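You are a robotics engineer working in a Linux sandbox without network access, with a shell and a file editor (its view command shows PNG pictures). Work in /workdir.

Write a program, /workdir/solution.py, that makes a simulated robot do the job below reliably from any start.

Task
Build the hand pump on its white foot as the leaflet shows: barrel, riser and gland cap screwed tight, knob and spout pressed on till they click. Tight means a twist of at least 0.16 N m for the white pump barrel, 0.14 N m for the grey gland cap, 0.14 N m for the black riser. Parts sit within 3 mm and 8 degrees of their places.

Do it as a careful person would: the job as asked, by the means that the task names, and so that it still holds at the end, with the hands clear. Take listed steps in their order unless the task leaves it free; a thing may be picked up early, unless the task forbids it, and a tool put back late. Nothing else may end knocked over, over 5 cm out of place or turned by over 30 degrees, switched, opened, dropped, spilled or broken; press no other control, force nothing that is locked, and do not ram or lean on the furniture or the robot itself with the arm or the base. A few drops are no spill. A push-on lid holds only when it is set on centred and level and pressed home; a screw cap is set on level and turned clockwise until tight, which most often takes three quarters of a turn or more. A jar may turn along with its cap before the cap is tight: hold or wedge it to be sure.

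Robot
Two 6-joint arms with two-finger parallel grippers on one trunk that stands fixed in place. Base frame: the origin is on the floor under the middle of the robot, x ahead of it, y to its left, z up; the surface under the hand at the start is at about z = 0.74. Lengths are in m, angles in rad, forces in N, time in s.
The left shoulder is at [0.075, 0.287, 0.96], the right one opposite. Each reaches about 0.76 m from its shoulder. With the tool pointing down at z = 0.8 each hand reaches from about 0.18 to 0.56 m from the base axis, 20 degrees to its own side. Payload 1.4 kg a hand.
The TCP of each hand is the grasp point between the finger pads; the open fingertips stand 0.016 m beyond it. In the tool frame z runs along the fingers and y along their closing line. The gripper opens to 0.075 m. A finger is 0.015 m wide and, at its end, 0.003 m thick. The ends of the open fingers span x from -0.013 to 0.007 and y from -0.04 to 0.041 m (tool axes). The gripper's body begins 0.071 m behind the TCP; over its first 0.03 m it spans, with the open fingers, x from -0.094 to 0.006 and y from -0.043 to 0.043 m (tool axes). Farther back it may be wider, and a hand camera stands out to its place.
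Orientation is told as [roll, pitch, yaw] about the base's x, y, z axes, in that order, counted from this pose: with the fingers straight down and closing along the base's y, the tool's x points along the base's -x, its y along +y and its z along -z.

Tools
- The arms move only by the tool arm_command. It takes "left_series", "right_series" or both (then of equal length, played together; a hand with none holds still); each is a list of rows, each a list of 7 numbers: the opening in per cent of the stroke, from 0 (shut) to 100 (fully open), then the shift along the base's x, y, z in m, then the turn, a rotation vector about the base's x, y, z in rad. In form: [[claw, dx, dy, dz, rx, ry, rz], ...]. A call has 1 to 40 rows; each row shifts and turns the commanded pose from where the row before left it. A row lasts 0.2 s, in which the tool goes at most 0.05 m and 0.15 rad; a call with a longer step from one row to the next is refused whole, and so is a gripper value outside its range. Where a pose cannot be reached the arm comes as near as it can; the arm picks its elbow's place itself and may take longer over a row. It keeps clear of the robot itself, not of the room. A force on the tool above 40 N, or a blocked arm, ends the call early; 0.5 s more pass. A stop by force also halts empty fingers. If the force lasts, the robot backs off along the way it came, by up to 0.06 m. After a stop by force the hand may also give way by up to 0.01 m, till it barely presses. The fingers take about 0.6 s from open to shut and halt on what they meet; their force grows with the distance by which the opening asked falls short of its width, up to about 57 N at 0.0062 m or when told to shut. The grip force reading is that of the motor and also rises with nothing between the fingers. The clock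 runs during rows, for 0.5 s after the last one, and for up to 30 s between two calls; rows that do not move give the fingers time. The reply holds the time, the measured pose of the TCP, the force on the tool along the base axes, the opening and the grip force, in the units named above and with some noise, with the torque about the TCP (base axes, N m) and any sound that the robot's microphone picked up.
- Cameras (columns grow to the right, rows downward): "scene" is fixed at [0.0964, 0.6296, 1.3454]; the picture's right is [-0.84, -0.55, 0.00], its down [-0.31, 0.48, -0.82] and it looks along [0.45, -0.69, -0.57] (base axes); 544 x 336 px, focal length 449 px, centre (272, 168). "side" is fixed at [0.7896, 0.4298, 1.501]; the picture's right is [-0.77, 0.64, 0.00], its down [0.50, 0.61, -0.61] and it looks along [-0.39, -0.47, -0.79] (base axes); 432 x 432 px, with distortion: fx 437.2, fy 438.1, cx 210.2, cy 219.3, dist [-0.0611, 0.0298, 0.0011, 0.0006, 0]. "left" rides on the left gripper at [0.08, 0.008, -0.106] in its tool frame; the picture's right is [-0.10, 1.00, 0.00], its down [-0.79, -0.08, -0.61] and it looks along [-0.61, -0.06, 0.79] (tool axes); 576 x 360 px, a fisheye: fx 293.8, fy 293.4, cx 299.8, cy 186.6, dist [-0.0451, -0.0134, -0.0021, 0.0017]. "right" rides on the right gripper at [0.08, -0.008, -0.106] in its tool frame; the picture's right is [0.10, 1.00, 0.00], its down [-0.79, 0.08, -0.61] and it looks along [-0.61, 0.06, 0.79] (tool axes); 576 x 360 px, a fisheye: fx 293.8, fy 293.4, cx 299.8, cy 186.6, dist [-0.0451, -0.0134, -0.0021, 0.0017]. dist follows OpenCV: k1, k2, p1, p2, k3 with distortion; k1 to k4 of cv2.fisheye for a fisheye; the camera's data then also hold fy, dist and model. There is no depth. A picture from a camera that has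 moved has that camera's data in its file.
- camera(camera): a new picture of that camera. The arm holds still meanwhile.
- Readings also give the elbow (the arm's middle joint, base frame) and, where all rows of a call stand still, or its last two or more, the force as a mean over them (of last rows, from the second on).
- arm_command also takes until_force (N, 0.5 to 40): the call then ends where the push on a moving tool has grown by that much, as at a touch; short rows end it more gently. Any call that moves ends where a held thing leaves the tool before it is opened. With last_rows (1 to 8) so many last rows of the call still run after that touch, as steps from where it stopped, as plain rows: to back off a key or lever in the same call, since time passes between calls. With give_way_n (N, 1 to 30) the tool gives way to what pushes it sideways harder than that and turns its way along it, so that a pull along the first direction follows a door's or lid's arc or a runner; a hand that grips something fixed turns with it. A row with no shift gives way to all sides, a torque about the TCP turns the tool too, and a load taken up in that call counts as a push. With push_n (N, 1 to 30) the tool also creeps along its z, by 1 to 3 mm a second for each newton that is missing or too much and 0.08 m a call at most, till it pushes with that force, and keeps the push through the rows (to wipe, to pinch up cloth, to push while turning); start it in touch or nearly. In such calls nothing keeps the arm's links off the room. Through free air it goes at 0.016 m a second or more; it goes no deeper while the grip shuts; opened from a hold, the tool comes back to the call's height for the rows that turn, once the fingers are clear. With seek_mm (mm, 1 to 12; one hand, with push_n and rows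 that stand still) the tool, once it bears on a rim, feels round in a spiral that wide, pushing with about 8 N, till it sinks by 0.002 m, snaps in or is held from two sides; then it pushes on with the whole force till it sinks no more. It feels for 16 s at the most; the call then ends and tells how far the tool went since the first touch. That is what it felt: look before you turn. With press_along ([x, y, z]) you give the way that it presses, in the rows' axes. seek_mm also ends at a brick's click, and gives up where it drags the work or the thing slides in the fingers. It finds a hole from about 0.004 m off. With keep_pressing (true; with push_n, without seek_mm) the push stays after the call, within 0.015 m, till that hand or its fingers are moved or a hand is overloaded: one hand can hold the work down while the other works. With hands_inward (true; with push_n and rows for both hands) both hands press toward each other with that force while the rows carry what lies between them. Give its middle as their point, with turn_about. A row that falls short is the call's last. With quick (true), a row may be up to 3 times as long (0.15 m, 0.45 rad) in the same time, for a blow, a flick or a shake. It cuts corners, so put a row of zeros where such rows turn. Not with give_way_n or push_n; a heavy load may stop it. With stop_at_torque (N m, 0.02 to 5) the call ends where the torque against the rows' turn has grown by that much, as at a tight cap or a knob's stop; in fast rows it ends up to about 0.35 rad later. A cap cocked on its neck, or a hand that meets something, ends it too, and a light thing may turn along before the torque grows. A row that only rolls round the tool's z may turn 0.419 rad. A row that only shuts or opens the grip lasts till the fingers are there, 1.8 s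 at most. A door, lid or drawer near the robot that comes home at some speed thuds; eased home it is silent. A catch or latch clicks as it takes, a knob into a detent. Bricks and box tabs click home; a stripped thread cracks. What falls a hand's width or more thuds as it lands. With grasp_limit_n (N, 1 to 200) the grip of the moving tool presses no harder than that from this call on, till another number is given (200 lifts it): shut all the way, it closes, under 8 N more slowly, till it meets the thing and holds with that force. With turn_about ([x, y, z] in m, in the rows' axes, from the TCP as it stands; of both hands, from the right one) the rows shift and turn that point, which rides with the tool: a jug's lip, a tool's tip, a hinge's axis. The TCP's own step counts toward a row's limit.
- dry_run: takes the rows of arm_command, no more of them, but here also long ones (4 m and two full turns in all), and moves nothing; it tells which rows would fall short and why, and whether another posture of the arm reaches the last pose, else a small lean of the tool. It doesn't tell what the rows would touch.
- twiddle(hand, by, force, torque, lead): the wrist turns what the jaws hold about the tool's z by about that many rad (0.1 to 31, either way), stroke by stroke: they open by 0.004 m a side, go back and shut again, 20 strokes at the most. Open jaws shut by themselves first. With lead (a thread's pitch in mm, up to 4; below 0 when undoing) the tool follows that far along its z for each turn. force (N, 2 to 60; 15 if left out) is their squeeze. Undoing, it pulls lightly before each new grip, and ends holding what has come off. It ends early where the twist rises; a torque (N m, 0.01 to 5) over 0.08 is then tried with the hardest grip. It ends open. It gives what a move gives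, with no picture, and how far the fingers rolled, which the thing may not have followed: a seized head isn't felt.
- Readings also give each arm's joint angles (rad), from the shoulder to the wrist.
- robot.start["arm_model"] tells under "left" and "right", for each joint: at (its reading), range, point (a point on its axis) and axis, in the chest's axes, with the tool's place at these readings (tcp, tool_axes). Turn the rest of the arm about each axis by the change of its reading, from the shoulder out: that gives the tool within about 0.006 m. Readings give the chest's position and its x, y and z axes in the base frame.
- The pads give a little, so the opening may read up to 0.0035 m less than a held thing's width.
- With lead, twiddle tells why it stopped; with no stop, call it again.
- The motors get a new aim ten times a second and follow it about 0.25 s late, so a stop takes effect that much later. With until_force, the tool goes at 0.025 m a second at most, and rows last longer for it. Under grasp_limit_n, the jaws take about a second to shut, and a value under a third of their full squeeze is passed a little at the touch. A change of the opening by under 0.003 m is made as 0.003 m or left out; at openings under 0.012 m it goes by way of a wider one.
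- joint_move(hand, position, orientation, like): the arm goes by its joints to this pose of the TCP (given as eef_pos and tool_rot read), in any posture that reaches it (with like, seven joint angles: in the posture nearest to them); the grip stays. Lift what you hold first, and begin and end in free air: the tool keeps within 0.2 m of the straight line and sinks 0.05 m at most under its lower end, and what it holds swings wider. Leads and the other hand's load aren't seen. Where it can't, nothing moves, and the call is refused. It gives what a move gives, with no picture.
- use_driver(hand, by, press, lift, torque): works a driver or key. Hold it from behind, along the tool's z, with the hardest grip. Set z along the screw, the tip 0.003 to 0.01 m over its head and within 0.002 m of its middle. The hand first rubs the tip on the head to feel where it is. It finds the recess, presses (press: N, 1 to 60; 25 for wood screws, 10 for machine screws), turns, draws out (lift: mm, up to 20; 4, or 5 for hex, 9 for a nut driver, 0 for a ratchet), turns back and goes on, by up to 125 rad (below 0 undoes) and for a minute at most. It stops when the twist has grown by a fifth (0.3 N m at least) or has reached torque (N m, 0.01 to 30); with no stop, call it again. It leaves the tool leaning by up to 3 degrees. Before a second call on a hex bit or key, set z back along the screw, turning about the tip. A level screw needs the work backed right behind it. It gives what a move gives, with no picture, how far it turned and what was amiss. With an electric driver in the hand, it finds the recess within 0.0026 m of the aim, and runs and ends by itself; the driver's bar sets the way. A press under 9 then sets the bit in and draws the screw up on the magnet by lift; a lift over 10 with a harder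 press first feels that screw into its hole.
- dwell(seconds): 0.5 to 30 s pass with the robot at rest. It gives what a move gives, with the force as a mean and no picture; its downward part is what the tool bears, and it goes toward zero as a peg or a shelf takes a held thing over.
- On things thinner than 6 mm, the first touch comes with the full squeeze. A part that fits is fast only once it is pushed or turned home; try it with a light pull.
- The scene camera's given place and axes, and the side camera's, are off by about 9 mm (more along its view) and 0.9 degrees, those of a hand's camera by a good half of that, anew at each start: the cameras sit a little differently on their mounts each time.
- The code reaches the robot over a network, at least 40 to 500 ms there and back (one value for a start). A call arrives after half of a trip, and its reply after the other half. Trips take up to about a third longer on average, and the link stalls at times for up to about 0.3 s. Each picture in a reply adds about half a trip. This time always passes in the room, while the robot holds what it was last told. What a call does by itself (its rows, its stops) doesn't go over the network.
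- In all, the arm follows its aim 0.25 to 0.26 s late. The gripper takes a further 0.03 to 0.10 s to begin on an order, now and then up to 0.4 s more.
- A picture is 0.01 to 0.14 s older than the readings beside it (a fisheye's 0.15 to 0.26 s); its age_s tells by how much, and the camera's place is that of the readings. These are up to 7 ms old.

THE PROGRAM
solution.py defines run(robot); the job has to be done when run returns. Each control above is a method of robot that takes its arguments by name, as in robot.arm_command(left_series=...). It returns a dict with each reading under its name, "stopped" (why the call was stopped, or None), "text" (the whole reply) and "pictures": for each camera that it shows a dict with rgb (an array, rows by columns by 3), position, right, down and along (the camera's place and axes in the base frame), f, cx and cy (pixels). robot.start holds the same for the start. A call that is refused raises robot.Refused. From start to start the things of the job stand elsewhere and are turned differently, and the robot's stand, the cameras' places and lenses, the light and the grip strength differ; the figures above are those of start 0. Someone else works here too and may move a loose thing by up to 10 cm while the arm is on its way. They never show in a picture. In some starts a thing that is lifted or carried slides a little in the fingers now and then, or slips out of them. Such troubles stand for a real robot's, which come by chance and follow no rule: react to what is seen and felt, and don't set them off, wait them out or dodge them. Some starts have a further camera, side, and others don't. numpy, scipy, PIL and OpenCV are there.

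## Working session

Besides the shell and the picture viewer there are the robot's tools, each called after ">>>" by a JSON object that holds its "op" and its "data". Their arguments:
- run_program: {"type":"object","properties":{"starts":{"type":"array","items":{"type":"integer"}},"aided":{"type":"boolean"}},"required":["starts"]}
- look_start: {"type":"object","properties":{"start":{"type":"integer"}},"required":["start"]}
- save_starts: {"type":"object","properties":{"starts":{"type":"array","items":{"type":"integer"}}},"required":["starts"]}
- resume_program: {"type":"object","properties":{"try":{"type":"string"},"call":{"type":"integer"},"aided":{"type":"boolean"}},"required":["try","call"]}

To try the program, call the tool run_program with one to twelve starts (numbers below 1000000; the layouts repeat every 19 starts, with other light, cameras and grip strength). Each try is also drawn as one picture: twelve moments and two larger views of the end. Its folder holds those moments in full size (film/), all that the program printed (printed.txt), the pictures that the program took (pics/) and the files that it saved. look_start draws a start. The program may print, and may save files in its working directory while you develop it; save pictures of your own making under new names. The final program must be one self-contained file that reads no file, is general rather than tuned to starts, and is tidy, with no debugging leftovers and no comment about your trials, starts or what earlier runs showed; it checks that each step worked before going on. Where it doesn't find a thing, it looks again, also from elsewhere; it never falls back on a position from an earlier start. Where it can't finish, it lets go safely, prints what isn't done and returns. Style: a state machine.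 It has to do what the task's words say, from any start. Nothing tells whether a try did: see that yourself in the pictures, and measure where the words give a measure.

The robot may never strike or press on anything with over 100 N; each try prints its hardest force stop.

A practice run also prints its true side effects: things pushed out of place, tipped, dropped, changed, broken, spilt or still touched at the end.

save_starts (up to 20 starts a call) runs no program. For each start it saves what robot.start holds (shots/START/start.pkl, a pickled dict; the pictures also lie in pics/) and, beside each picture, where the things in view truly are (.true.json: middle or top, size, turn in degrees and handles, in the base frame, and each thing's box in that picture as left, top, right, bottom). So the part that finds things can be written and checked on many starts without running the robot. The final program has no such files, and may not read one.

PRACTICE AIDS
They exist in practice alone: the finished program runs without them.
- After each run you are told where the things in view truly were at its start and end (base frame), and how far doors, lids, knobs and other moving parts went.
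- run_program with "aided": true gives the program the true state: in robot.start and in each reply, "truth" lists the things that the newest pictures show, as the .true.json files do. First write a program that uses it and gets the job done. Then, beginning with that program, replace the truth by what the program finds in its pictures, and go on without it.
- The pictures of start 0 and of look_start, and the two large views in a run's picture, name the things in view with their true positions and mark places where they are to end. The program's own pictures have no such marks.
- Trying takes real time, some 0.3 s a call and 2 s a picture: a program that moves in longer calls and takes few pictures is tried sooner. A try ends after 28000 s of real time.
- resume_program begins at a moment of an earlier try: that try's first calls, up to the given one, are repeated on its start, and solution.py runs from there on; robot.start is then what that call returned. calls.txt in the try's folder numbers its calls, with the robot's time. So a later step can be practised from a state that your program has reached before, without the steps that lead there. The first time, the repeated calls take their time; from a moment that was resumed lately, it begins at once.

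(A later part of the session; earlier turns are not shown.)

```bash
cd /workdir && cat src/75_planning.py src/27_parts.py
```

```text
# ---------------------------------------------------------------------------- planning grasps

SPINS = np.arange(24) * 15 * DEG
FINGER_GAP = 5.5 * MM
STANDOFF = 60 * MM


def strain(value, bad, good):
    """A cost that grows from 0 to 1 as a value sinks from good to bad, and is endless beyond."""
    return np.where(value > bad, ramp(value, good, bad) ** 2, np.inf)


def ways_out(tools):
    """The two directions in which a hand may leave a grasp: backward, or mainly upward."""
    return np.stack([-tools[..., :3, 2], unit(UP - 0.3 * tools[..., :3, 2])])


class Grasps:
    """The ways to hold a part across its axis, as poses of the tool in the part's frame.

    A row holds one kind of grasp at each spin about that axis, if the part is round; spins of
    one kind are the same to the part, so it may be taken at one and left at another. The first
    row is kept for the grasp that a hand has at present."""
    PAD_POINTS = np.array([(0, 0), (0, 6), (0, 10), (0, 12.5), (3, 12), (-3, 12)]) * MM

    def __init__(self, part):
        self.part, kinds = part, []
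        for low, high, radius in part.bands:
            band = line(UP * low, UP * high, 40)
            heights = np.linspace(low + 3 * MM, high - 2 * MM, int((high - low) / (13 * MM)) + 2)
            for height, tilt, (x, z) in product(heights, np.arange(-180, 180, 10) * DEG, self.PAD_POINTS):
                tool = tilted_tool(UP * height, 0, tilt) @ frame(place=(-x, 0, -z))
                across, _, along = apply(inverse(tool), band).T
                contact = (high - low) * np.mean((abs(across) < 6 * MM) & (abs(along - 2 * MM) < 13 * MM))
                if contact > 4.5 * MM and (z < 8 * MM or radius < 16 * MM or high - low < 20 * MM):
                    cost = (1.5 * ramp(contact, 13 * MM, 4.5 * MM) ** 2 + 0.6 * ramp(z, 6 * MM, 13 * MM)
                            + 5 * abs(height - part.shape.middle[2]))
                    kinds += [(frame(rot_z(spin)) @ tool, 2 * radius, cost) for spin in (SPINS[:1] if part.round else SPINS)]
        tools, widths, costs = (np.array(x) for x in zip(*kinds))
        openings = np.minimum(widths + 2 * FINGER_GAP, Arm.STROKE)
        fits = self.gap(tools, widths, slack=2.5 * MM) > -1.2 * MM
        rows = np.append(0, np.flatnonzero(fits))
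        self.spins = frame(rot_z(SPINS if part.round else SPINS[:1]))
        self.tools, self.widths, self.openings = self.spins @ tools[rows, None], widths[rows], openings[rows]
        self.costs = np.append(np.inf, costs[fits])
        self.above = {}

    def adopt(self, hold):
        self.tools[0], self.widths[0] = self.spins @ inverse(hold.pose), hold.width + MM
        self.openings[0] = min(self.widths[0] + 2 * FINGER_GAP, Arm.STROKE)
        self.above = {}

    def shun(self, kind):
        """Makes a kind of grasp that went wrong dearer, and those like it."""
        steps = difference(self.tools[:, 0], self.tools[kind, 0])
        self.costs += 0.6 * ((norm(steps[:, :3]) < 8 * MM) & (norm(steps[:, 3:]) < 12 * DEG))

    def gap(self, tools, widths, slack=0.0):
        """How far the gripper stays from the part itself."""
        girth = np.where(SKIN_OPENS.any(axis=1), SKIN_GIRTH / 2 - slack * (SKIN_GIRTH > 0), SKIN_GIRTH)
        return (self.part.shape.distance(gripper_points(tools, widths)) - girth).min(axis=-1)

    def above_table(self, pose):
        """Which grasps stay above the table with the part at this pose."""
        key = tuple(np.round(pose[2], 4))
        if key not in self.above:
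            ups = np.einsum("i,ksij->ksj", pose[2], self.tools)
            heights = (ups[..., :3] @ (SKIN + SKIN_OPENS * self.openings[:, None, None]).transpose(0, 2, 1)
                       - SKIN_GIRTH / 2).min(axis=-1)
            self.above[key] = heights + ups[..., 3] > TABLE_Z + np.where(np.isinf(self.costs), -2 * MM, 0.8 * MM)[:, None]
        return self.above[key]


@dataclass
class Reach:
    """How a hand gets round a part: the tool's pose, the way out, the opening, the part's width."""
    arm: Arm
    tool: np.ndarray
    way: np.ndarray
    opening: float
    width: float

    def outside(self, share=1.0):
        return shifted(self.tool, share * STANDOFF * self.way)


class Stand:
    """A pose at which a part is taken or left, with the cost of each kind of grasp there.
    The costs go by the arms' reach alone until the stand is checked for room."""

    def __init__(self, bench, grasps, pose, cost=0.0, seat=False):
        self.bench, self.grasps, self.pose, self.cost, self.seat = bench, grasps, pose, cost, seat
        self.checked = False
        self.costs = np.array([self.spin_costs(hand)[0].min(axis=1) for hand in HANDS])

    def check(self):
        self.checked = True
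        self.costs = np.array([self.spin_costs(hand)[0].min(axis=1) for hand in HANDS])

    def spin_costs(self, hand, kinds=None):
        """The cost of each grasp, and the better way out of it."""
        grasps, part, arm = self.grasps, self.grasps.part, self.bench.arms[hand]
        costs, ways = np.full(grasps.tools.shape[:2], np.inf), np.zeros(grasps.tools.shape[:2], int)
        allowed = grasps.above_table(self.pose).copy()
        if kinds is not None:
            allowed[~np.isin(np.arange(len(allowed)), kinds)] = False
        if not allowed.any():
            return costs, ways
        tools = self.pose @ grasps.tools[allowed]
        q, margin = arm.model.joints(tools)
        if self.seat:
            margin = np.minimum(margin, arm.model.joints(shifted(tools, UP * (part.entry + 20 * MM)))[1])
        aside = abs(q[:, 4] - np.pi / 2)
        costs[allowed] = 5 * strain(margin, 0.06, 0.28) + 0.12 * (aside ** 2 + q[:, 5] ** 2) + ramp(aside, 0.9, 1.4) ** 2
        if self.checked and np.isfinite(costs).any():
            kept = np.isfinite(costs)
            extra, ways[kept] = self.room_costs(arm, np.nonzero(kept)[0], self.pose @ grasps.tools[kept])
            costs[kept] += extra
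        return costs, ways

    def room_costs(self, arm, kinds, tools):
        bench, grasps, part = self.bench, self.grasps, self.grasps.part
        bodies, openings = bench.bodies(without=part), grasps.openings[kinds]
        q = arm.model.joints(tools)[0]
        room, above = bench.room(arm, tools, q, openings, bodies)
        if self.seat:
            room = np.minimum(room, bench.room(arm, tools, q, grasps.widths[kinds], bodies)[0])
        lenient = np.where(kinds == 0, 2 * MM, 0)
        costs = 3 * strain(room + lenient, 0.5 * MM, 7 * MM) + ramp(above, 5 * MM, 0.5 * MM) ** 2
        options = np.full((2, len(tools)), np.inf)
        for option, way in zip(options, ways_out(tools)):
            live = np.isfinite(costs)
            option[live] = 0
            for share, least in ((1, 9 * MM), (0.6, 3 * MM), (0.25, 0.5 * MM)):
                if live.any():
                    backed = shifted(tools[live], way[live] * share * STANDOFF)
                    q, margin = arm.model.joints(backed)
                    room = np.minimum(bench.room(arm, backed, q, openings[live], bodies)[0],
                                      grasps.gap(inverse(self.pose) @ backed, openings[live]) + least - MM)
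                    option[live] = np.maximum(option[live], strain(room + lenient[live], least, least + 5 * MM)
                                              + strain(margin, 0.05, 0.12))
                    live = np.isfinite(option)
        return costs + options.min(axis=0), (options + [[0], [0.05]]).argmin(axis=0)

    def grasp(self, hand, kind):
        """The reach for the best spin of this kind of grasp; None if there is none."""
        self.checked = True
        costs, ways = self.spin_costs(hand, [kind])
        spin = costs[kind].argmin()
        return self.reach(hand, kind, spin, ways[kind, spin]) if np.isfinite(costs[kind, spin]) else None

    def reach(self, hand, kind, spin, way, turns=(0,)):
        """The fingers open as wide as is of use, and as the room allows through these turns."""
        bench, grasps, arm = self.bench, self.grasps, self.bench.arms[hand]
        tool = self.pose @ grasps.tools[kind, spin]
        way = ways_out(tool)[way]
        tools = np.array([shifted(tool, share * STANDOFF * way) for share in (0.25, 0.5, 1)]
                         + [turned_about(tool, self.pose[:3, 3], rot_z(turn)) for turn in turns])
        openings = np.minimum(grasps.openings[kind] + np.arange(0, 13, 3) * MM, Arm.STROKE)
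        q, bodies = arm.model.joints(tools)[0], bench.bodies(without=grasps.part)
        rooms = np.array([np.min(bench.room(arm, tools, q, opening, bodies), axis=1) for opening in openings])
        roomy = (rooms >= np.minimum(rooms[0] - 0.3 * MM, (openings[:, None] - grasps.widths[kind]) / 2)).all(axis=1)
        return Reach(arm, tool, way, openings[roomy].max(), grasps.widths[kind])


@dataclass
class Leg:
    """One carry: the hand, its kind of grasp, and where it leaves the part."""
    hand: str
    kind: int
    goal: Stand


def seat_stands(bench, grasps):
    """Loose parts may be let go a little above their seat; the spout may go in turned aside."""
    part = grasps.part
    raised = UP * {"loose": min(0.45 * part.entry, 7 * MM), "screw": part.perch - MM, "click": 0}[part.joint]
    stands = []
    for turn in (0,) if part.round else np.arange(-120, 121, 15) * DEG:
        pose = shifted(bench.seat(part, turn), raised)
        if part.round or bench.distance(apply(pose, part.shape.path), bench.bodies(without=part)).min() > 14 * MM:
            stands.append(Stand(bench, grasps, pose, 0.5 * abs(turn) + 0.5 * (turn != 0), seat=True))
    return stands


def relay_stands(bench, grasps):
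    """Poses on free patches of the table where a part may wait for a new grasp."""
    part, ground, bodies = grasps.part, bench.ground, bench.bodies(without=grasps.part)
    inside = ndimage.distance_transform_edt(ground.inside)[::4, ::4] * ground.CELL
    cells = ground.cells[::4, ::4]
    room = np.minimum(inside + 10 * MM, 0.075)
    for body in bodies:
        room = np.minimum(room, norm(cells[..., None, :2] - apply(body.pose, np.vstack(body.shape.lumps))[:, :2]).min(axis=-1))
    room[bodies[0].distance(cells) < 0] = 0
    reach = np.sort([norm(cells - arm_base(hand) * [1, 1, 0] - UP * TABLE_Z) for hand in HANDS], axis=0)
    worth = np.where((room > part.shape.radius + 12 * MM) & (reach[0] < 0.6), room - 0.15 * reach[0] - 0.05 * reach[1], -1)
    stands = []
    for _ in range(12):
        spot = np.unravel_index(worth.argmax(), worth.shape)
        if worth[spot] == -1:
            break
        worth[norm(cells - cells[spot]) < 65 * MM] = -1
        for rest in part.rests:
            skin = apply(rest, part.skin)
            footing = np.ptp(skin[skin[:, 2] < skin[:, 2].min() + 0.8 * MM, :2], axis=0).max()
            on_end = part.round and abs(rest[2, 2]) > 0.99
            for yaw in (0,) if on_end else SPINS[::2]:
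                pose = frame(rot_z(yaw), cells[spot] * [1, 1, 0]) @ rest
                points = apply(pose, part.skin[::5])
                room_left = bench.distance(points, bodies).min()
                if room_left > 10 * MM and ground.inside[ground.index(points)].all():
                    cost = 3 * ramp(footing, 12 * MM, 4 * MM) + 0.5 * (not on_end) + ramp(room_left, 30 * MM, 10 * MM)
                    stands.append(Stand(bench, grasps, pose, cost))
    return stands


def cheapest_route(taken, relays, seats, kind_costs, direct):
    """The legs by way of up to three relays to a seat, and their cost, given the cost for each hand
    to take the part by each kind of grasp, and whether it may go to the seat directly."""
    stands = relays + seats
    costs, extras = np.array([stand.costs for stand in stands]), np.array([stand.cost for stand in stands])
    origins, rounds, best = None, [], (np.inf, 0, 0)
    for count in range(4 if relays else 1):
        totals = (costs + taken).reshape(len(stands), -1)
        values = totals.min(axis=1) + extras
        rounds.append((totals.argmin(axis=1), origins))
        last = len(relays) + values[len(relays):].argmin()
        if count or direct:
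            best = min(best, (values[last], count, last))
        if relays:
            onward = costs[:len(relays)] + values[:len(relays), None, None]
            taken, origins = onward.min(axis=0) + kind_costs + 2.5, onward.argmin(axis=0).ravel()
    value, count, index = best
    legs = []
    for choices, origins in rounds[count::-1] if np.isfinite(value) else []:
        side, kind = divmod(choices[index], len(kind_costs))
        legs.insert(0, Leg(HANDS[side], kind, stands[index]))
        index = None if origins is None else origins[choices[index]]
    return legs, value


def plan_route(bench, grasps, taken):
    """The legs that take a part to its seat; it waits on the table only where that pays, or
    where other parts are to come first."""
    seats, relays = seat_stands(bench, grasps), []
    while seats:
        legs, value = cheapest_route(taken, relays, seats, grasps.costs, not bench.coming)
        unchecked = [leg.goal for leg in legs if not leg.goal.checked]
        for stand in unchecked:
            stand.check()
        if not unchecked:
            if not relays and value > 3.5:
                relays = relay_stands(bench, grasps)
                if relays:
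                    continue
            return legs, value
    return [], np.inf


def shut_in(part, bench, later):
    """Whether a loose part would later be much harder to take than it is now."""
    grasps = Grasps(part)
    stands = [Stand(state, grasps, bench.loose[part].pose) for state in (bench, later)]
    for stand in stands:
        stand.check()
    now, then = ((stand.costs + grasps.costs).min() for stand in stands)
    return then > now + 1.5


def plan_stroke(bench, grasps, pose, angle):
    """The best reach to turn a seated part through as much of an angle as may be, and the turns
    that it allows."""
    turns = np.linspace(0, angle, int(abs(angle) / SPINS[1] - 1e-6) + 2)
    stands = [Stand(bench, grasps, pose @ frame(rot_z(turn))) for turn in (turns[:1] if grasps.part.round else turns)]
    leans, options = angle_between(grasps.tools[:, 0, :3, 2], -UP), []
    for stand in stands:
        stand.checked = True
    for hand in HANDS:
        worst, ways = first, _ = stands[0].spin_costs(hand)
        for count in range(1, len(turns)):
            worst = np.maximum(worst, np.roll(first, count, axis=1) if grasps.part.round
                               else stands[count].spin_costs(hand, np.flatnonzero(np.isfinite(worst)))[0])
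            totals = worst + (grasps.costs + 0.5 * leans)[:, None] + 8 / count
            kind, spin = np.unravel_index(totals.argmin(), totals.shape)
            options.append((totals[kind, spin], count, hand, kind, spin, ways[kind, spin]))
    cost, count, *choice = min(options)
    if np.isinf(cost):
        raise Trouble("no hand can turn it")
    return stands[0].reach(*choice, turns[:count + 1]), turns[:count + 1]
# ---------------------------------------------------------------------------- the parts

@dataclass(eq=False)
class Part:
    """A part of the pump. Its frame has the origin under its middle and z up, as it is built in.

    colours  the colour classes that it shows
    bands    where the fingers may take it: (lowest, highest, radius) in mm
    seat     where its origin ends, in mm in the foot's frame
    entry    how far above the seat it is clear of what it goes on or in, in mm
    rims     the heights above the seat at which it may catch on the way down, in mm
    perch    how far above the seat it comes to rest before it is fastened, in mm
    joint    "loose", "screw" or "click"
    """
    name: str
    shape: object
    colours: tuple
    bands: tuple
    seat: tuple
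    entry: float
    rims: tuple
    perch: float = 0.0
    joint: str = "loose"
    rests: list = field(init=False)

    def __post_init__(self):
        self.bands, self.seat, self.entry, self.rims, self.perch = (
            np.array(x) * MM for x in (self.bands, self.seat, self.entry, self.rims, self.perch))
        self.skin, self.skin_normals = self.shape.skin(2.5 * MM)
        self.round = isinstance(self.shape, Lathe)
        self.rests = []
        for turn in self.shape.resting_turns():
            middle, lowest = turn @ self.shape.middle, (self.shape.skin(MM)[0] @ turn[2]).min()
            self.rests.append(frame(turn, (-middle[0], -middle[1], TABLE_Z - lowest)))


def valve(radius, bevel):
    return Lathe([(0, 0), (1.8, 0), (3.15, 1.35), (3.15, 13), (radius, 13), (radius, 22.9 - bevel),
                  (radius - bevel, 22.9), (0, 22.9)], (4,))


BIG_BOSS, SMALL_BOSS = 39.9, -45.2
STRAINER = Part("green strainer",
                Lathe([(3.85, 0), (11.4, 0), (12.7, 1.3), (12.7, 14), (14.9, 14), (14.9, 21.8), (3.85, 21.8)], (4, 5, 6)),
                ("green",), [(14, 22, 15)], (0, BIG_BOSS, 30), 14, [13.4])
INLET_VALVE = Part("red inlet valve", valve(12.4, 1.75), ("red",), [(13, 21.5, 12.5)], (0, BIG_BOSS, 38.5), 13, [13.3])
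OUTLET_VALVE = Part("yellow outlet valve", valve(8, 2.2), ("yellow",), [(13, 21, 8)], (0, SMALL_BOSS, 30.6), 13, [13])
BARREL = Part("white barrel",
              Lathe([(19.3, 0), (24.4, 0), (25.1, 0.7), (25.1, 15.2), (22, 18.9), (22, 72), (21.4, 73), (21.4, 84),
                     (20.8, 84.7), (17.7, 84.7), (17.7, 1.6)], (0, 9, 10)),
              ("white",), [(22, 72, 22)], (0, BIG_BOSS, 30.5), 31, [12.9], 7.6, "screw")
RISER = Part("black riser",
             Lathe([(13, 0), (15.9, 0), (16.9, 1), (16.9, 27.2), (13, 34.5), (13, 51.3), (12.2, 52.1), (7, 52.1),
                    (7, 30), (13, 26)], (7,)),
             ("black",), [(2, 27, 17), (35, 51, 13)], (0, SMALL_BOSS, 30.2), 24, [13.3], 7.5, "screw")
PLUNGER = Part("plunger",
               Lathe([(0, 0), (16.3, 0), (17, 0.7), (17, 13.2), (16.3, 13.9), (4.85, 13.9), (4.85, 83.7), (4.3, 84.2),
                      (0, 84.2)], (5,)),
               ("black", "metal"), [(18, 83, 5)], (0, BIG_BOSS, 70.8), 45, [44.4])
CAP = Part("grey gland cap",
           Lathe([(22, 0), (27, 0), (27, 16.1), (25, 18.1), (5.8, 18.1), (5.8, 13), (22, 13)], (0, 4)),
           ("grey",), [(1, 16, 27)], (0, BIG_BOSS, 103.3), 50, [39, 12], 7.5, "screw")
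KNOB = Part("blue knob",
            Lathe([(5, 0), (9.7, 0), (9.7, 9), (17.3, 11.8), (17.85, 12.7), (17.85, 21), (14.6, 25.6), (0, 25.6),
                   (0, 14), (5, 14)], (0,)),
            ("blue",), [(12.5, 21, 18)], (0, BIG_BOSS, 142.3), 13, [12.7], 1.5, "click")
SPOUT = Part("spout",
             Spout(Lathe([(0, 0), (5, 0), (5.7, 0.7), (5.7, 16), (9.4, 16), (9.4, 27), (5.9, 27), (5.9, 65.5),
                          (0, 65.5)], (4, 5)), 5.9, 23.5, 175, 4.3),
             ("metal",), [(28, 65, 6)], (0, SMALL_BOSS, 66.3), 16, [16], 1.5, "click")
PARTS = (STRAINER, INLET_VALVE, OUTLET_VALVE, BARREL, RISER, PLUNGER, CAP, KNOB, SPOUT)
HOSTS = {**{part: [None] for part in PARTS}, PLUNGER: [BARREL], CAP: [PLUNGER, BARREL], KNOB: [PLUNGER], SPOUT: [RISER]}
```

```bash
cd /workdir && cat src/70_bench.py src/45_motion.py
```

```text
# ---------------------------------------------------------------------------- the work place

@dataclass
class Hold:
    """A part in a hand, with its pose in the tool's frame."""
    part: Part
    arm: Arm
    pose: np.ndarray
    width: float


class Bench:
    """What is known of the work place, and the ways to look at it and to move through it."""
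    SURE, LIKELY = 0.5, 0.36  # merits of a sighting
    SWEEP = [(x, y, 0) for x in (-0.11, 0.12) for y in (0, 0.16, -0.16, 0.32, -0.32)]

    def __init__(self, robot):
        self.arms = {hand: Arm(robot, hand) for hand in HANDS}
        self.palettes = {hand: Palette() for hand in HANDS}
        self.random = np.random.default_rng(1)
        self.foot = self.ground = self.hold = None
        self.loose, self.built, self.traces = {}, {}, {}
        self.surveyed, self.charted, self.coming = [], [], []

    def bodies(self, without=None):
        """The foot and the parts on it and on the table."""
        poses = {**{part: sighting.pose for part, sighting in self.loose.items()}, **self.built}
        parts = [Body(part.shape, pose) for part, pose in poses.items() if part is not without]
        return [Body(FOOT, self.foot), *parts, *self.coming]

    def seat(self, part, turn=0.0):
        return self.foot @ frame(rot_z(np.pi + turn), part.seat)

    def foresee(self, parts):
        """The same work place, but as if these parts also stood on their seats."""
        later = copy(self)
        later.coming = [Body(part.shape, self.seat(part)) for part in parts if part not in self.built]
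        return later

    def lose(self, part):
        """A part isn't where it was."""
        pose = self.built.pop(part) if part in self.built else self.loose.pop(part).pose
        self.traces[part] = apply(pose, part.shape.middle)

    # ---- room to move

    def distance(self, points, bodies):
        """How far points are from the bodies and all else but the table, up to 40 mm."""
        if self.ground.field is None:
            nearest = np.minimum(points[..., 2] - TABLE_Z - 0.09, 0.4 * (0.17 - apply(inverse(self.foot), points)[..., 0]))
        else:
            nearest = self.ground.distance(points) - 2 * MM
        nearest = np.minimum(nearest, 40 * MM + LINK_GIRTH)
        for body in bodies:
            near = norm(points - apply(body.pose, body.shape.middle)) < body.shape.bound + 50 * MM
            nearest[near] = np.minimum(nearest[near], body.distance(points[near]))
        return nearest

    def room(self, arm, tools, q, widths, bodies):
        """For poses of an arm: how far it stays from everything but the table, and from the table."""
        points, links = gripper_points(tools, widths), arm.links(q)
        room = np.minimum((self.distance(points, bodies) - SKIN_GIRTH).min(axis=-1),
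                          self.distance(links, bodies).min(axis=-1) - 0.6 * LINK_GIRTH)
        return room, (points[..., 2] - TABLE_Z - SKIN_GIRTH / 2).min(axis=-1)

    def apart(self, arm, tools, q):
        """For poses of an arm: how far it stays from the other one."""
        other = self.arms[OTHER[arm.hand]]
        palm = np.array([(0, 0, -0.02), (-0.05, 0, -0.07), (0, 0, -0.08), (0.08, 0, -0.115)])
        mine = np.concatenate([apply(tools, palm), arm.links(q)], axis=-2)
        others = np.vstack([apply(other.tool, palm), other.links(other.q)])
        return norm(mine[..., None, :] - others).min(axis=(-1, -2)) - 0.125

    def path_room(self, arm, q):
        """How far the arm and what it holds stay from all things, along joint angles q."""
        tools, bodies = arm.model.tool(q), self.bodies()
        rooms = [*self.room(arm, tools, q, max(arm.width, arm.opening), bodies), self.apart(arm, tools, q) + 20 * MM]
        if self.hold and self.hold.arm is arm:
            load = apply(tools @ self.hold.pose, self.hold.part.skin[::7])
            rooms += [self.distance(load, bodies).min(axis=-1), load[..., 2].min(axis=-1) - TABLE_Z]
        return np.min(rooms, axis=0)

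    def travel(self, arm, goal):
        """Takes an arm to these joint angles, swinging it up as high as the way needs."""
        lift, options = np.array([0, -1, 0, 0.7, 0, 0]), []
        for first, last in ((0, 0), (0.1, 0.1), (0.2, 0.1), (0.1, 0.2), (0.22, 0.22), (0.35, 0.15), (0.15, 0.35),
                            (0.35, 0.35), (0.5, 0.5), (0.7, 0.7)):
            corners = [arm.q, *np.clip([arm.q + first * lift, goal + last * lift], JOINT_LOW + 0.05, JOINT_HIGH - 0.05),
                       goal] if first else [arm.q, goal]
            path = np.vstack([np.linspace(a, b, int(abs(b - a).max() / 0.025) + 2) for a, b in zip(corners, corners[1:])])
            room = np.minimum(self.path_room(arm, path), 30 * MM)
            needed = np.min([room[end] - 4 * MM + 0.12 * abs(path - path[end]).max(axis=1) for end in (0, -1)], axis=0)
            options.append(((np.minimum(needed, 28 * MM) - room).max(), len(options), corners, path))
            if options[-1][0] <= 0:
                break
        lack, _, corners, path = min(options)
        if lack > 16 * MM:
            raise Trouble("no free way for the arm")
        rows = [q for a, b in zip(corners, corners[1:]) for q in np.linspace(a, b, int(abs(b - a).max() / 0.13) + 2)[1:]]
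        if not arm.run(rows):
            raise Trouble("the arm was stopped on its way")

    def park(self, arm):
        goal = arm.model.joints(tilted_tool((0.28, 0.37 * SIDE[arm.hand], 0.99), 0, 0))[0]
        if abs(goal - arm.q).max() > 0.15:
            if self.ground:
                self.travel(arm, goal)
            else:
                arm.run([goal])

    def turn_to(self, hand):
        """Gives the table over to one arm."""
        self.park(self.arms[OTHER[hand]])
        return self.arms[hand]

    # ---- looking

    def look(self, arm):
        """Takes a picture, and learns from it what there is to learn about the arm and the table."""
        view = arm.view()
        view.blockers = self.arms[OTHER[arm.hand]].bodies()[-len(GRIPPER_BODY):]
        if self.hold:
            view.blockers.append(Body(self.hold.part.shape, self.hold.arm.tool @ self.hold.pose))
        if self.foot is None:
            pose = search_foot(view)
            if pose is None:
                return view
            self.foot = frame(rot_z(np.arctan2(pose[1, 0], pose[0, 0])), (*pose[:2, 3], TABLE_Z))
            self.ground = Ground(self.foot)
        view.sighted = sight_foot(arm, view, self.foot, self.bodies()[1:])
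        if view.sighted and not self.built:
            self.palettes[arm.hand].learn(view, self.foot, self.bodies()[1:])
        if self.ground.field is not None:
            self.take_in(arm, view)
        return view

    def take_in(self, arm, view):
        self.palettes[arm.hand].sort(view)
        if np.trace(view.doubt[:3, :3]) < (5 * MM) ** 2:
            self.ground.carve(view)

    def viewpoints(self, arm, target, distances, count=2500):
        """Safe poses of an arm, as joint angles and eyes, from which its camera sees the target."""
        draw = lambda low, high: self.random.uniform(low, high, count)
        heading = np.arctan2(*(target - arm_base(arm.hand))[1::-1]) + draw(-1, 1)
        turns = tilted_tool(np.zeros(3), heading, draw(-10, 60) * DEG)[:, :3, :3] @ rot_z(draw(-1.2, 1.2))
        lean = draw(14, 32) * DEG
        sights = unit(np.stack([-np.sin(lean), draw(-0.2, 0.2), np.cos(lean)], axis=1)) * draw(*distances)[:, None]
        tools = frame(turns, target - (turns @ (arm.model.mount[:3, 3] + sights)[..., None])[..., 0])
        q, margin = arm.model.joints(tools)
        tools, q = tools[margin > 0.08][:400], q[margin > 0.08][:400]
        safe = self.path_room(arm, q) > 30 * MM if len(q) else []
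        return q[safe], (tools @ arm.model.mount)[safe, :3, 3]

    def look_at(self, target, distances=(0.17, 0.28), steepness=0.85, unlike=(), hands=HANDS):
        """A list with a picture of a place from as near as may be, from about this steeply above
        it and from another side than the given views; it is empty where no camera gets there."""
        options = []
        for hand in hands:
            arm = self.arms[hand]
            for q, eye in zip(*self.viewpoints(arm, target, distances)):
                way = unit(eye - target)
                novelty = min([angle_between(way, view.eye - target) for view in unlike] + [0.8])
                options.append((2 * abs(way[2] - steepness) + 5 * norm(eye - target) - 1.5 * novelty
                                + 0.15 * abs(q - arm.q).max(), hand, q, eye))
        around = target + circle(5) * 12 * MM + UP * 10 * MM
        bodies = [body for body in self.bodies() if body.distance(target) > 5 * MM]
        options = [(cost + 2 * np.max([body.hides(around, eye, MM) for body in bodies] + [[0] * 5], axis=0).mean(), hand, q)
                   for cost, hand, q, eye in sorted(options, key=lambda option: option[0])[:25]]
        if not options:
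            return []
        _, hand, q = min(options, key=lambda option: option[0])
        arm = self.turn_to(hand)
        self.travel(arm, q)
        return [self.look(arm)]

    def survey(self):
        """Finds the foot, calibrates both arms on it, and maps the table with the parts on it."""
        for arm in self.arms.values():
            self.park(arm)
        taken = []
        for hand in sorted(HANDS) * 2:
            if not self.arms[hand].model.sights:
                taken += self.survey_with(self.arms[hand])
        if not all(arm.model.sights for arm in self.arms.values()):
            raise Trouble("the white foot wasn't found")
        for arm, view, q, trailing in taken:
            if not view.sighted:
                view.pose, view.doubt = arm.model.expect(q, trailing)
            self.take_in(arm, view)
            self.surveyed.append(view)
        for part in (STRAINER, INLET_VALVE, OUTLET_VALVE, KNOB, BARREL, PLUNGER, CAP, RISER, SPOUT):
            for sighting in search_part(part, self.surveyed, self.ground, self.bodies())[:1]:
                self.loose[part] = sighting
                if sighting.merit < self.SURE:
                    self.lose(part)
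        self.charted = self.bodies()
        self.ground.update(self.surveyed, self.charted)

    def survey_with(self, arm):
        side, taken = SIDE[arm.hand], []

        def look():
            taken.append((arm, self.look(arm), arm.q, arm.trailing))

        self.turn_to(arm.hand)
        for x, y, heading, tilt in ((0.42, 0.28, 0, 15), (0.42, 0.08, -15, 20), (0.44, 0.14, -45, 25)):
            arm.run([arm.model.joints(tilted_tool((x, y * side, 0.935), heading * side * DEG, tilt * DEG))[0]])
            if not taken:
                arm.find_mount()
            look()
        if not arm.model.sights:
            arm.run([arm.model.joints(tilted_tool((0.28, 0.37 * side, 0.99), 0, 0))[0]])
            return []
        q, _ = self.viewpoints(arm, apply(self.foot, FOOT.middle), (0.2, 0.34))
        slopes = arm.model.camera(q, 0 * q)[1] if len(q) else None
        for _ in range(min(6, len(q))):
            doubts = slopes @ arm.model.doubt @ slopes.transpose(0, 2, 1) + 3 * ArmModel.SCATTER
            best = np.linalg.slogdet(doubts)[1].argmax()
            slopes[best] = 0
            self.travel(arm, q[best])
            look()
        for x, y in ((0.14, 0.04), (0.12, 0.25), (-0.08, 0.25), (-0.13, 0.06)):
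            target = apply(self.foot, np.array([x, y * side, 0]))
            q, eyes = self.viewpoints(arm, target, (0.24, 0.34))
            if len(q):
                self.travel(arm, q[unit(eyes - target)[:, 2].argmax()])
                look()
        return taken

    def hunt(self, part):
        """Looks for a loose part: first where it was last, then all over the table, and at each
        likely place from close by. Returns whether it was found."""
        spots, bodies, views, found = apply(self.foot, np.array(self.SWEEP)), self.bodies(), [], []
        if part in self.traces:
            trace = np.array([*self.traces[part][:2], TABLE_Z])
            spots = [trace, trace, *sorted(spots, key=lambda spot: norm(spot - trace))]
        for spot in spots:
            views += self.look_at(spot, (0.22, 0.32), unlike=views[-1:])
            for guess in search_part(part, views, self.ground, bodies, spot)[:2]:
                middle = apply(guess.pose, part.shape.middle)
                if guess.merit > 0.22 and all(norm(middle - place) > 30 * MM for _, place in found):
                    close = self.look_at(middle, steepness=0.95)
                    close += self.look_at(middle, steepness=0.7, unlike=close)
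                    found.append(((search_part(part, close, self.ground, bodies, middle) + [Sighting(None, None)])[0], middle))
            if any(sighting.merit > self.SURE for sighting, _ in found):
                break
        best = max([sighting for sighting, _ in found] + [Sighting(None, None)], key=lambda sighting: sighting.merit)
        if best.merit > self.LIKELY:
            self.loose[part] = best
            self.charted.append(Body(part.shape, best.pose))
            self.ground.update(self.surveyed, self.charted)
        return part in self.loose

    def review(self, view, without=None):
        """Follows loose parts that are no longer where they were."""
        for part, sighting in list(self.loose.items()):
            bodies, points = self.bodies(without=part), apply(sighting.pose, part.skin[::9])
            if part is without or norm(points.mean(axis=0) - view.eye) > 0.33 or view.shows(points, bodies).mean() < 0.7:
                continue
            merit = measure(part, [view], sighting.pose, resting(1.5 * MM, 2 * DEG), bodies).merit
            if merit < 0.3:
                found = search_part(part, [view], self.ground, bodies, points.mean(axis=0))
                if found and found[0].merit > max(0.45, merit + 0.25):
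                    self.loose[part] = found[0]
                elif colour_share(part, view, sighting.pose, bodies) < 0.25:
                    self.lose(part)

    def sight_hold(self, view):
        """Measures how the part sits in the fingers. Returns the support for that."""
        hold, mount = self.hold, self.hold.arm.model.mount
        local = copy(view)
        local.pose, local.blockers = mount, []
        bodies = [Body(body.shape, mount @ inverse(view.pose) @ body.pose) for body in self.bodies()]
        axis, closing = hold.pose[:3, 2], np.array([0.0, 1.0, 0.0])
        axes = np.stack([np.cross(closing, axis), closing, axis], axis=1)
        pivot = hold.pose[:3, 3] + axis * ((UP * 6 * MM - hold.pose[:3, 3]) @ axis)
        prior = spread([1.2 * MM, 0.5 * MM, 1.2 * MM], [0.8 * DEG, 2 * DEG, 3 * DEG], axes)
        fit = fit_pose(hold.part.shape, [local], hold.pose, prior, (5, 3, 2, 2), bodies, pivot=pivot)
        shifts = np.mgrid[-6:7:1.5, 0:1, -15:16:1.5].reshape(3, -1).T * MM @ axes.T
        others = np.vstack([shifted(turned_about(hold.pose, pivot, rot_y(turn)), shifts) for turn in np.arange(-24, 25, 3) * DEG])
< truncated lines 282-309 >
...):
        """Measures a part on its seat, or caught above it."""
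        pose, bodies = frame(self.built[part][:3, :3], apply(self.foot, part.seat)), self.bodies(without=part)
        prior = spread([0.7 * MM, 0.7 * MM, 2 * MM], [1.5 * DEG, 1.5 * DEG, 8 * DEG])
        found = [measure(part, views, shifted(pose, UP * height), prior, bodies, (5, 3, 2, 2))
                 for height in np.arange(-4 * MM, part.entry + 2 * MM, 4 * MM)]
        return max(found, key=lambda sighting: sighting.merit * min(1, sighting.count / found[1].count if found[1].count else 1) ** 0.5)
class ArmModel:
    """Where the tool truly is for given readings, learned from sights of the foot.

    Its values come in sixes: the pose of the arm's base, the joints' zeros, their give under
    gravity, their backlash, and the seat of the gripper."""
    USUAL = np.concatenate([np.zeros(6), [0, -0.015, 0, 0.03, 0, 0], [0, 0.0015, 0.0015, 0.012, 0.012, 0],
                            [0.001, 0, -0.001, -0.001, 0, 0], np.zeros(6)])
    SPREAD = np.concatenate([[0.03, 0.03, 0.004, 0.003, 0.003, 0.08], [0.005, 0.03, 0.03, 0.04, 0.04, 0.06],
                             [1e-5, 0.001, 0.001, 0.008, 0.008, 1e-5], np.full(6, 0.0025),
                             np.full(3, 0.0015), np.full(3, 0.008)])
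    SCATTER = np.diag(np.repeat([0.6 * MM, 0.2 * DEG], 3) ** 2)

    def __init__(self, hand):
        self.hand = hand
        self.values, self.doubt = self.USUAL.copy(), np.diag(self.SPREAD ** 2)
        self.mount = frame()
        self.sights = []

    def terms(self, q, trailing, values):
        offsets = (values[..., 6:12] + values[..., 12:18] * gravity_torques(self.hand, q)
                   + values[..., 18:24] * trailing)
        return twist(values[..., :6]), offsets, twist(values[..., 24:])

    def tool(self, q, trailing=0.0, values=None):
        base, offsets, seat = self.terms(q, trailing, self.values if values is None else values)
        return base @ arm_chain(self.hand, q + offsets)[0] @ seat

    def joints(self, tool, trailing=0.0):
        """The readings at which the tool is truly at these poses, and their margins."""
        base, _, seat = self.terms(np.zeros(6), 0.0, self.values)
        q, margin = solve_joints(self.hand, inverse(base) @ tool @ inverse(seat))
        if q.size < 3000:
            q = q - self.terms(q - self.values[6:12], trailing, self.values)[1]
        else:
            q = q - self.values[6:12] - self.values[12:18] * [0, 6.5, 5.2, 0.4, 0, 0]
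        bend = q[..., 2] - FOREARM_CRANK
        limits = np.minimum(q - JOINT_LOW, JOINT_HIGH - q).min(axis=-1)
        return q, np.minimum(np.minimum(limits, 1.5 * (0.985 - np.cos(np.maximum(bend, 0)))), margin + 0.04)

    def camera(self, q, trailing):
        """The camera's poses, and how they change with each value."""
        poses = self.tool(q, trailing, self.values + 1e-5 * np.eye(31, 30, -1)[:, None]) @ self.mount
        return poses[0], 1e5 * difference(poses[1:], poses[0]).transpose(1, 2, 0)

    def expect(self, q, trailing):
        """The camera's pose at these readings and its covariance."""
        poses, slopes = self.camera(q[None], trailing[None])
        return poses[0], slopes[0] @ self.doubt @ slopes[0].T + self.SCATTER

    def learn(self, q, trailing, camera, covariance):
        self.sights.append((q, trailing, camera, np.linalg.inv(covariance + self.SCATTER)))
        q, trailing, seen, weights = (np.array(x) for x in zip(*self.sights))
        for first_round in (True, False, False):
            poses, slopes = self.camera(q, trailing)
            miss = difference(seen, poses)
            trust = 1 / (1 + np.einsum("ni,nij,nj->n", miss, weights, miss) / 20)
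            if first_round:
                trust[-1] = 1
            weighted = slopes.transpose(0, 2, 1) @ weights * trust[:, None, None]
            self.doubt = np.linalg.inv((weighted @ slopes).sum(axis=0) + np.diag(self.SPREAD ** -2))
            self.values += self.doubt @ (np.einsum("nij,nj->i", weighted, miss)
                                         - (self.values - self.USUAL) / self.SPREAD ** 2)


class Lag:
    """Friction makes each joint trail its aim, the more so under load. This Kalman filter learns by
    how much. Its values: each joint's friction, how that grows under gravity, the offset of the
    commanded pose, the weight and the two moments that make the hand sag, and the weight it holds."""
    USUAL = np.array([7.5, 8, 10.5, 13.5, 12, 13, 0, 1.7, 1.3, 6, 4, 0, 0, 0, 0, 0, 0, 0, 300, 0, 0, 0]) / 1000
    SPREAD = np.array([2, 2, 2, 2, 2, 2, 0, 0.4, 0.3, 2, 1, 0, 1, 1, 1, 3, 3, 3, 400, 30, 30, 0]) / 1000
    SCATTER = np.diag(np.array([0.0013, 0.003, 0.004, 0.004, 0.0025, 0.0025]) ** 2)
    DRIFT = np.diag(np.concatenate([np.zeros(12), np.repeat([0.1 * MM, 0.0004], 3), np.zeros(4)]) ** 2)

    def __init__(self, hand):
        self.hand, self.values, self.doubt = hand, self.USUAL.copy(), np.diag(self.SPREAD ** 2)

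    def terms(self, q, ways):
        slopes, axes = jacobian(self.hand, q), arm_chain(self.hand, q)[0][:3, :3]
        offsets = np.linalg.solve(slopes.T @ slopes + 1e-4 * np.eye(6), slopes.T)
        weights = np.array([[*UP, 0, 0, 0], [0, 0, 0, *np.cross(axes[:, 0], UP)], [0, 0, 0, *np.cross(axes[:, 2], UP)],
                            [*UP, 0, 0, 0]])
        return np.hstack([np.diag(ways), np.diag(ways * abs(gravity_torques(self.hand, q))),
                          offsets[:, :3], offsets[:, 3:] @ axes, (weights @ slopes / STIFFNESS).T])

    def load(self, weight):
        """Sets the weight in the hand, as far as it is known."""
        self.doubt[-1] = self.doubt[:, -1] = 0
        self.values[-1], self.doubt[-1, -1] = weight, weight ** 2

    def lead(self, q, ways):
        """How far the aim has to be ahead for the joints to move in these ways at q."""
        return self.terms(q, ways) @ self.values

    def learn(self, q, ways, lead):
        self.doubt = self.doubt + self.DRIFT
        terms = self.terms(q, ways)
        miss, expected = lead - terms @ self.values, terms @ self.doubt @ terms.T + self.SCATTER
        surprise = max(1.0, miss @ np.linalg.solve(expected, miss) / 15)
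        gain = self.doubt @ terms.T @ np.linalg.inv(expected + (surprise ** 2 - 1) * self.SCATTER)
        self.values = self.values + gain @ miss
        self.doubt = self.doubt - gain @ terms @ self.doubt


class Arm:
    """One arm with its gripper and camera. Its joints are springs, so it presses by aiming past."""
    STROKE = 0.075
    RUN_UP = np.array([0.009, 0.014, 0.016, 0.02, 0.02, 0.02])
    GRAIN = np.repeat([0.1 * MM, 0.01 * DEG], 3)  # the robot rounds its rows to this

    def __init__(self, robot, hand):
        self.robot, self.hand, self.model, self.lag = robot, hand, ArmModel(hand), Lag(hand)
        self.ways = np.ones(6)
        self.opening, self.clicked = self.STROKE, False
        self.read(robot.start)
        self.aim, self.command = self.q, self.reading

    def read(self, reply):
        self.reply = reply
        roll, pitch, yaw = reply[f"{self.hand}_tool_rot"]
        self.reading = frame(rot_z(yaw) @ rot_y(pitch) @ rot_x(roll) @ TOOL_DOWN, reply[f"{self.hand}_eef_pos"])
        self.q = solve_joints(self.hand, self.reading)[0]
        self.width = reply[f"{self.hand}_gripper_width"]
        self.clicked |= any(sound in reply["text"].partition("heard")[2] for sound in ("snap", "click"))

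    @property
    def trailing(self):
        return np.tanh((self.q - self.aim) / 0.003)

    @property
    def tool(self):
        return self.model.tool(self.q, self.trailing)

    def bodies(self):
        return gripper_bodies(self.tool, self.width)

    def links(self, q):
        """Points along the wrist and the forearm."""
        points = arm_chain(self.hand, q)[1]
        shares = np.array([[0, 0, 1], [0, 1, 0], [0.25, 0.75, 0], [0.5, 0.5, 0], [0.75, 0.25, 0], [1, 0, 0]])
        return apply(twist(self.model.values[:6]), shares @ points[..., 2:5, :])

    def send(self, aims=(), opening=None, hold=2, **options):
        """Plays one row to each of the aims, or more where they lie far apart, then rows that
        stand still. Returns whether all of them ran."""
        if opening is not None:
            self.opening = min(opening, self.STROKE)
        path = [self.aim]
        for aim in aims:
            count = int(abs(aim - path[-1]).max() / 0.14) + 1
            while True:
                piece = np.linspace(path[-1], aim, count + 1)
                poses = arm_chain(self.hand, piece)[0]
                steps = difference(poses[1:], poses[:-1])
                if norm(steps[:, :3]).max() < 0.04 and norm(steps[:, 3:]).max() < 0.13:
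                    break
                count += 1
            path += list(piece[1:])
        rows = []
        for pose in arm_chain(self.hand, np.array(path[1:] + path[-1:] * hold))[0]:
            step = np.rint(difference(pose, self.command) / self.GRAIN) * self.GRAIN
            self.command = nudged(self.command, step)
            rows.append([100 * self.opening / self.STROKE, *step.tolist()])
        for first in range(0, len(rows), 40):
            self.read(self.robot.arm_command(**{f"{self.hand}_series": rows[first:first + 40]}, **options))
            if self.reply["stopped"] or "out of reach" in self.reply["text"]:
                self.anchor()
                return False
        self.aim = path[-1]
        return True

    def anchor(self):
        """Makes the pose that the arm has the commanded one, as a stop leaves that in doubt."""
        self.aim, self.command = self.q, self.reading
        position, orientation, like = (list(self.reply[f"{self.hand}_{name}"]) for name in ("eef_pos", "tool_rot", "joint angles"))
        self.read(self.robot.joint_move(hand=self.hand, position=position, orientation=orientation, like=like))

    def follow(self, path, wrench=None, free=True, **options):
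        """Takes the joints along a path, aiming ahead by their lag and by what it takes to bear on
        the work with a wrench: a force and a torque about the TCP. A joint turns round only for a
        move that counts. Moves through free air teach the lag."""
        aims, furthest = [], self.q
        for q in path:
            self.ways = np.where((q - furthest) * self.ways < -0.002, -self.ways, self.ways)
            furthest = np.where((q - furthest) * self.ways > 0, q, furthest)
            push = 0 if wrench is None else wrench @ jacobian(self.hand, q) / STIFFNESS
            aims.append(np.clip(q + push + self.lag.lead(q, self.ways), JOINT_LOW + 0.004, JOINT_HIGH - 0.004))
        done = self.send(aims, **options)
        if done and free and wrench is None:
            self.lag.learn(self.q, self.ways, self.aim - self.q)
        return done

    def run(self, path, **options):
        """A quick move through these joint angles, eased at its end."""
        last = path[-1] - (path[-2] if len(path) > 1 else self.q)
        ease = min(1.0, 0.1 / (abs(last).max() + 1e-9))
        return self.follow([*path[:-1], *(path[-1] - last * ease * share for share in (0.8, 0.35, 0.1, 0))], **options)

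    def glide(self, tools, **options):
        """A slow move with a row to each of the true tool poses."""
        path, margins = self.model.joints(np.array(tools), -self.ways)
        if margins.min() < min(0.025, self.model.joints(self.tool)[1] - 0.01):
            raise Trouble("the arm doesn't reach there")
        return self.follow(path, **options)

    def straight(self, tool, start=None, step=4 * MM, **options):
        """A slow, straight move. Returns by how much the TCP misses its end."""
        start = self.tool if start is None else start
        way = difference(tool, start)
        count = int(max(norm(way[:3]), 0.1 * norm(way[3:])) / step) + 1
        self.glide(nudged(start, way * np.linspace(0, 1, count + 1)[1:, None]), **options)
        return norm(self.tool[:3, 3] - tool[:3, 3])

    def settle(self, tool, onward, point=(0, 0, 0), tolerance=0.8 * MM, tries=4):
        """Brings a point of the tool to its place with a short run-up of all joints, again and again
        while friction leaves it off to a side. Returns the pose that it took to get there."""
        point, goal = np.array(point), tool
        for attempt in range(tries):
            end, back = self.model.joints(np.array([goal, shifted(goal, -16 * MM * onward)]), -self.ways)[0]
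            way = np.copysign(np.maximum(abs(end - back), self.RUN_UP), end - back)
            onset = np.copysign(0.0025, way)
            self.follow([end - way] * 3 + [end - share * (way - onset) for share in (1, 0.66, 0.33, 0)])
            miss = apply(self.tool, point) - apply(tool, point)
            if norm(miss - onward * (miss @ onward)) < tolerance * (1 + 0.25 * attempt) or attempt == tries - 1:
                return goal
            goal = shifted(goal, -0.4 * miss)

    def push(self, tools, point, force, **options):
        """Goes through these poses while it bears down on a point with a force."""
        down = -force * UP
        wrench = np.concatenate([down, np.cross(point - tools[-1][:3, 3], down)])
        return self.glide(tools, wrench=wrench, **options)

    def twist_about(self, point):
        """The torque that the work puts on the hand about the vertical through a point."""
        force, torque = (np.array(self.reply[f"{self.hand}_{name}"]) for name in ("force", "torque"))
        return (torque + np.cross(self.tool[:3, 3] - point, force))[2]

    def grip(self, force):
        self.send(opening=0.0, grasp_limit_n=force)

    def open(self, width):
        self.send(opening=width)

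    def picture(self):
        return View(self.robot.camera(camera=self.hand)["pictures"][self.hand])

    def find_mount(self):
        """Learns how the camera sits, from the outline of the open fingers in a few pictures."""
        views = [self.picture() for _ in range(2)]
        given = inverse(self.reading) @ views[0].pose
        for view in views:
            view.pose = given
        fits = [fit_pose(FingerOutline(self.width), views, frame(place=given[:3, 2] * depth), spread(5 * MM, 0.3 * DEG),
                         (20, 14, 8, 5, 3, 2, 2), expected=frame(), pivot=given[:3, 3]) for depth in (-8 * MM, 0, 8 * MM)]
        best = max(fits, key=lambda fit: fit.support)
        self.model.mount = inverse(best.pose) @ given
        return best.support

    def correction(self, view):
        """What takes the places in a view, just taken, to those that the arm has to go to."""
        return self.tool @ self.model.mount @ inverse(view.pose)

    def view(self):
        """A picture placed by the arm's model, with the gripper masked out."""
        view = self.picture()
        view.pose, view.doubt = self.model.expect(self.q, self.trailing)
        view.usable &= ~view.silhouette(self.bodies()[:2 * len(FINGER)], 2)
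        view.usable[298:, 88:512] = False
        return view
```

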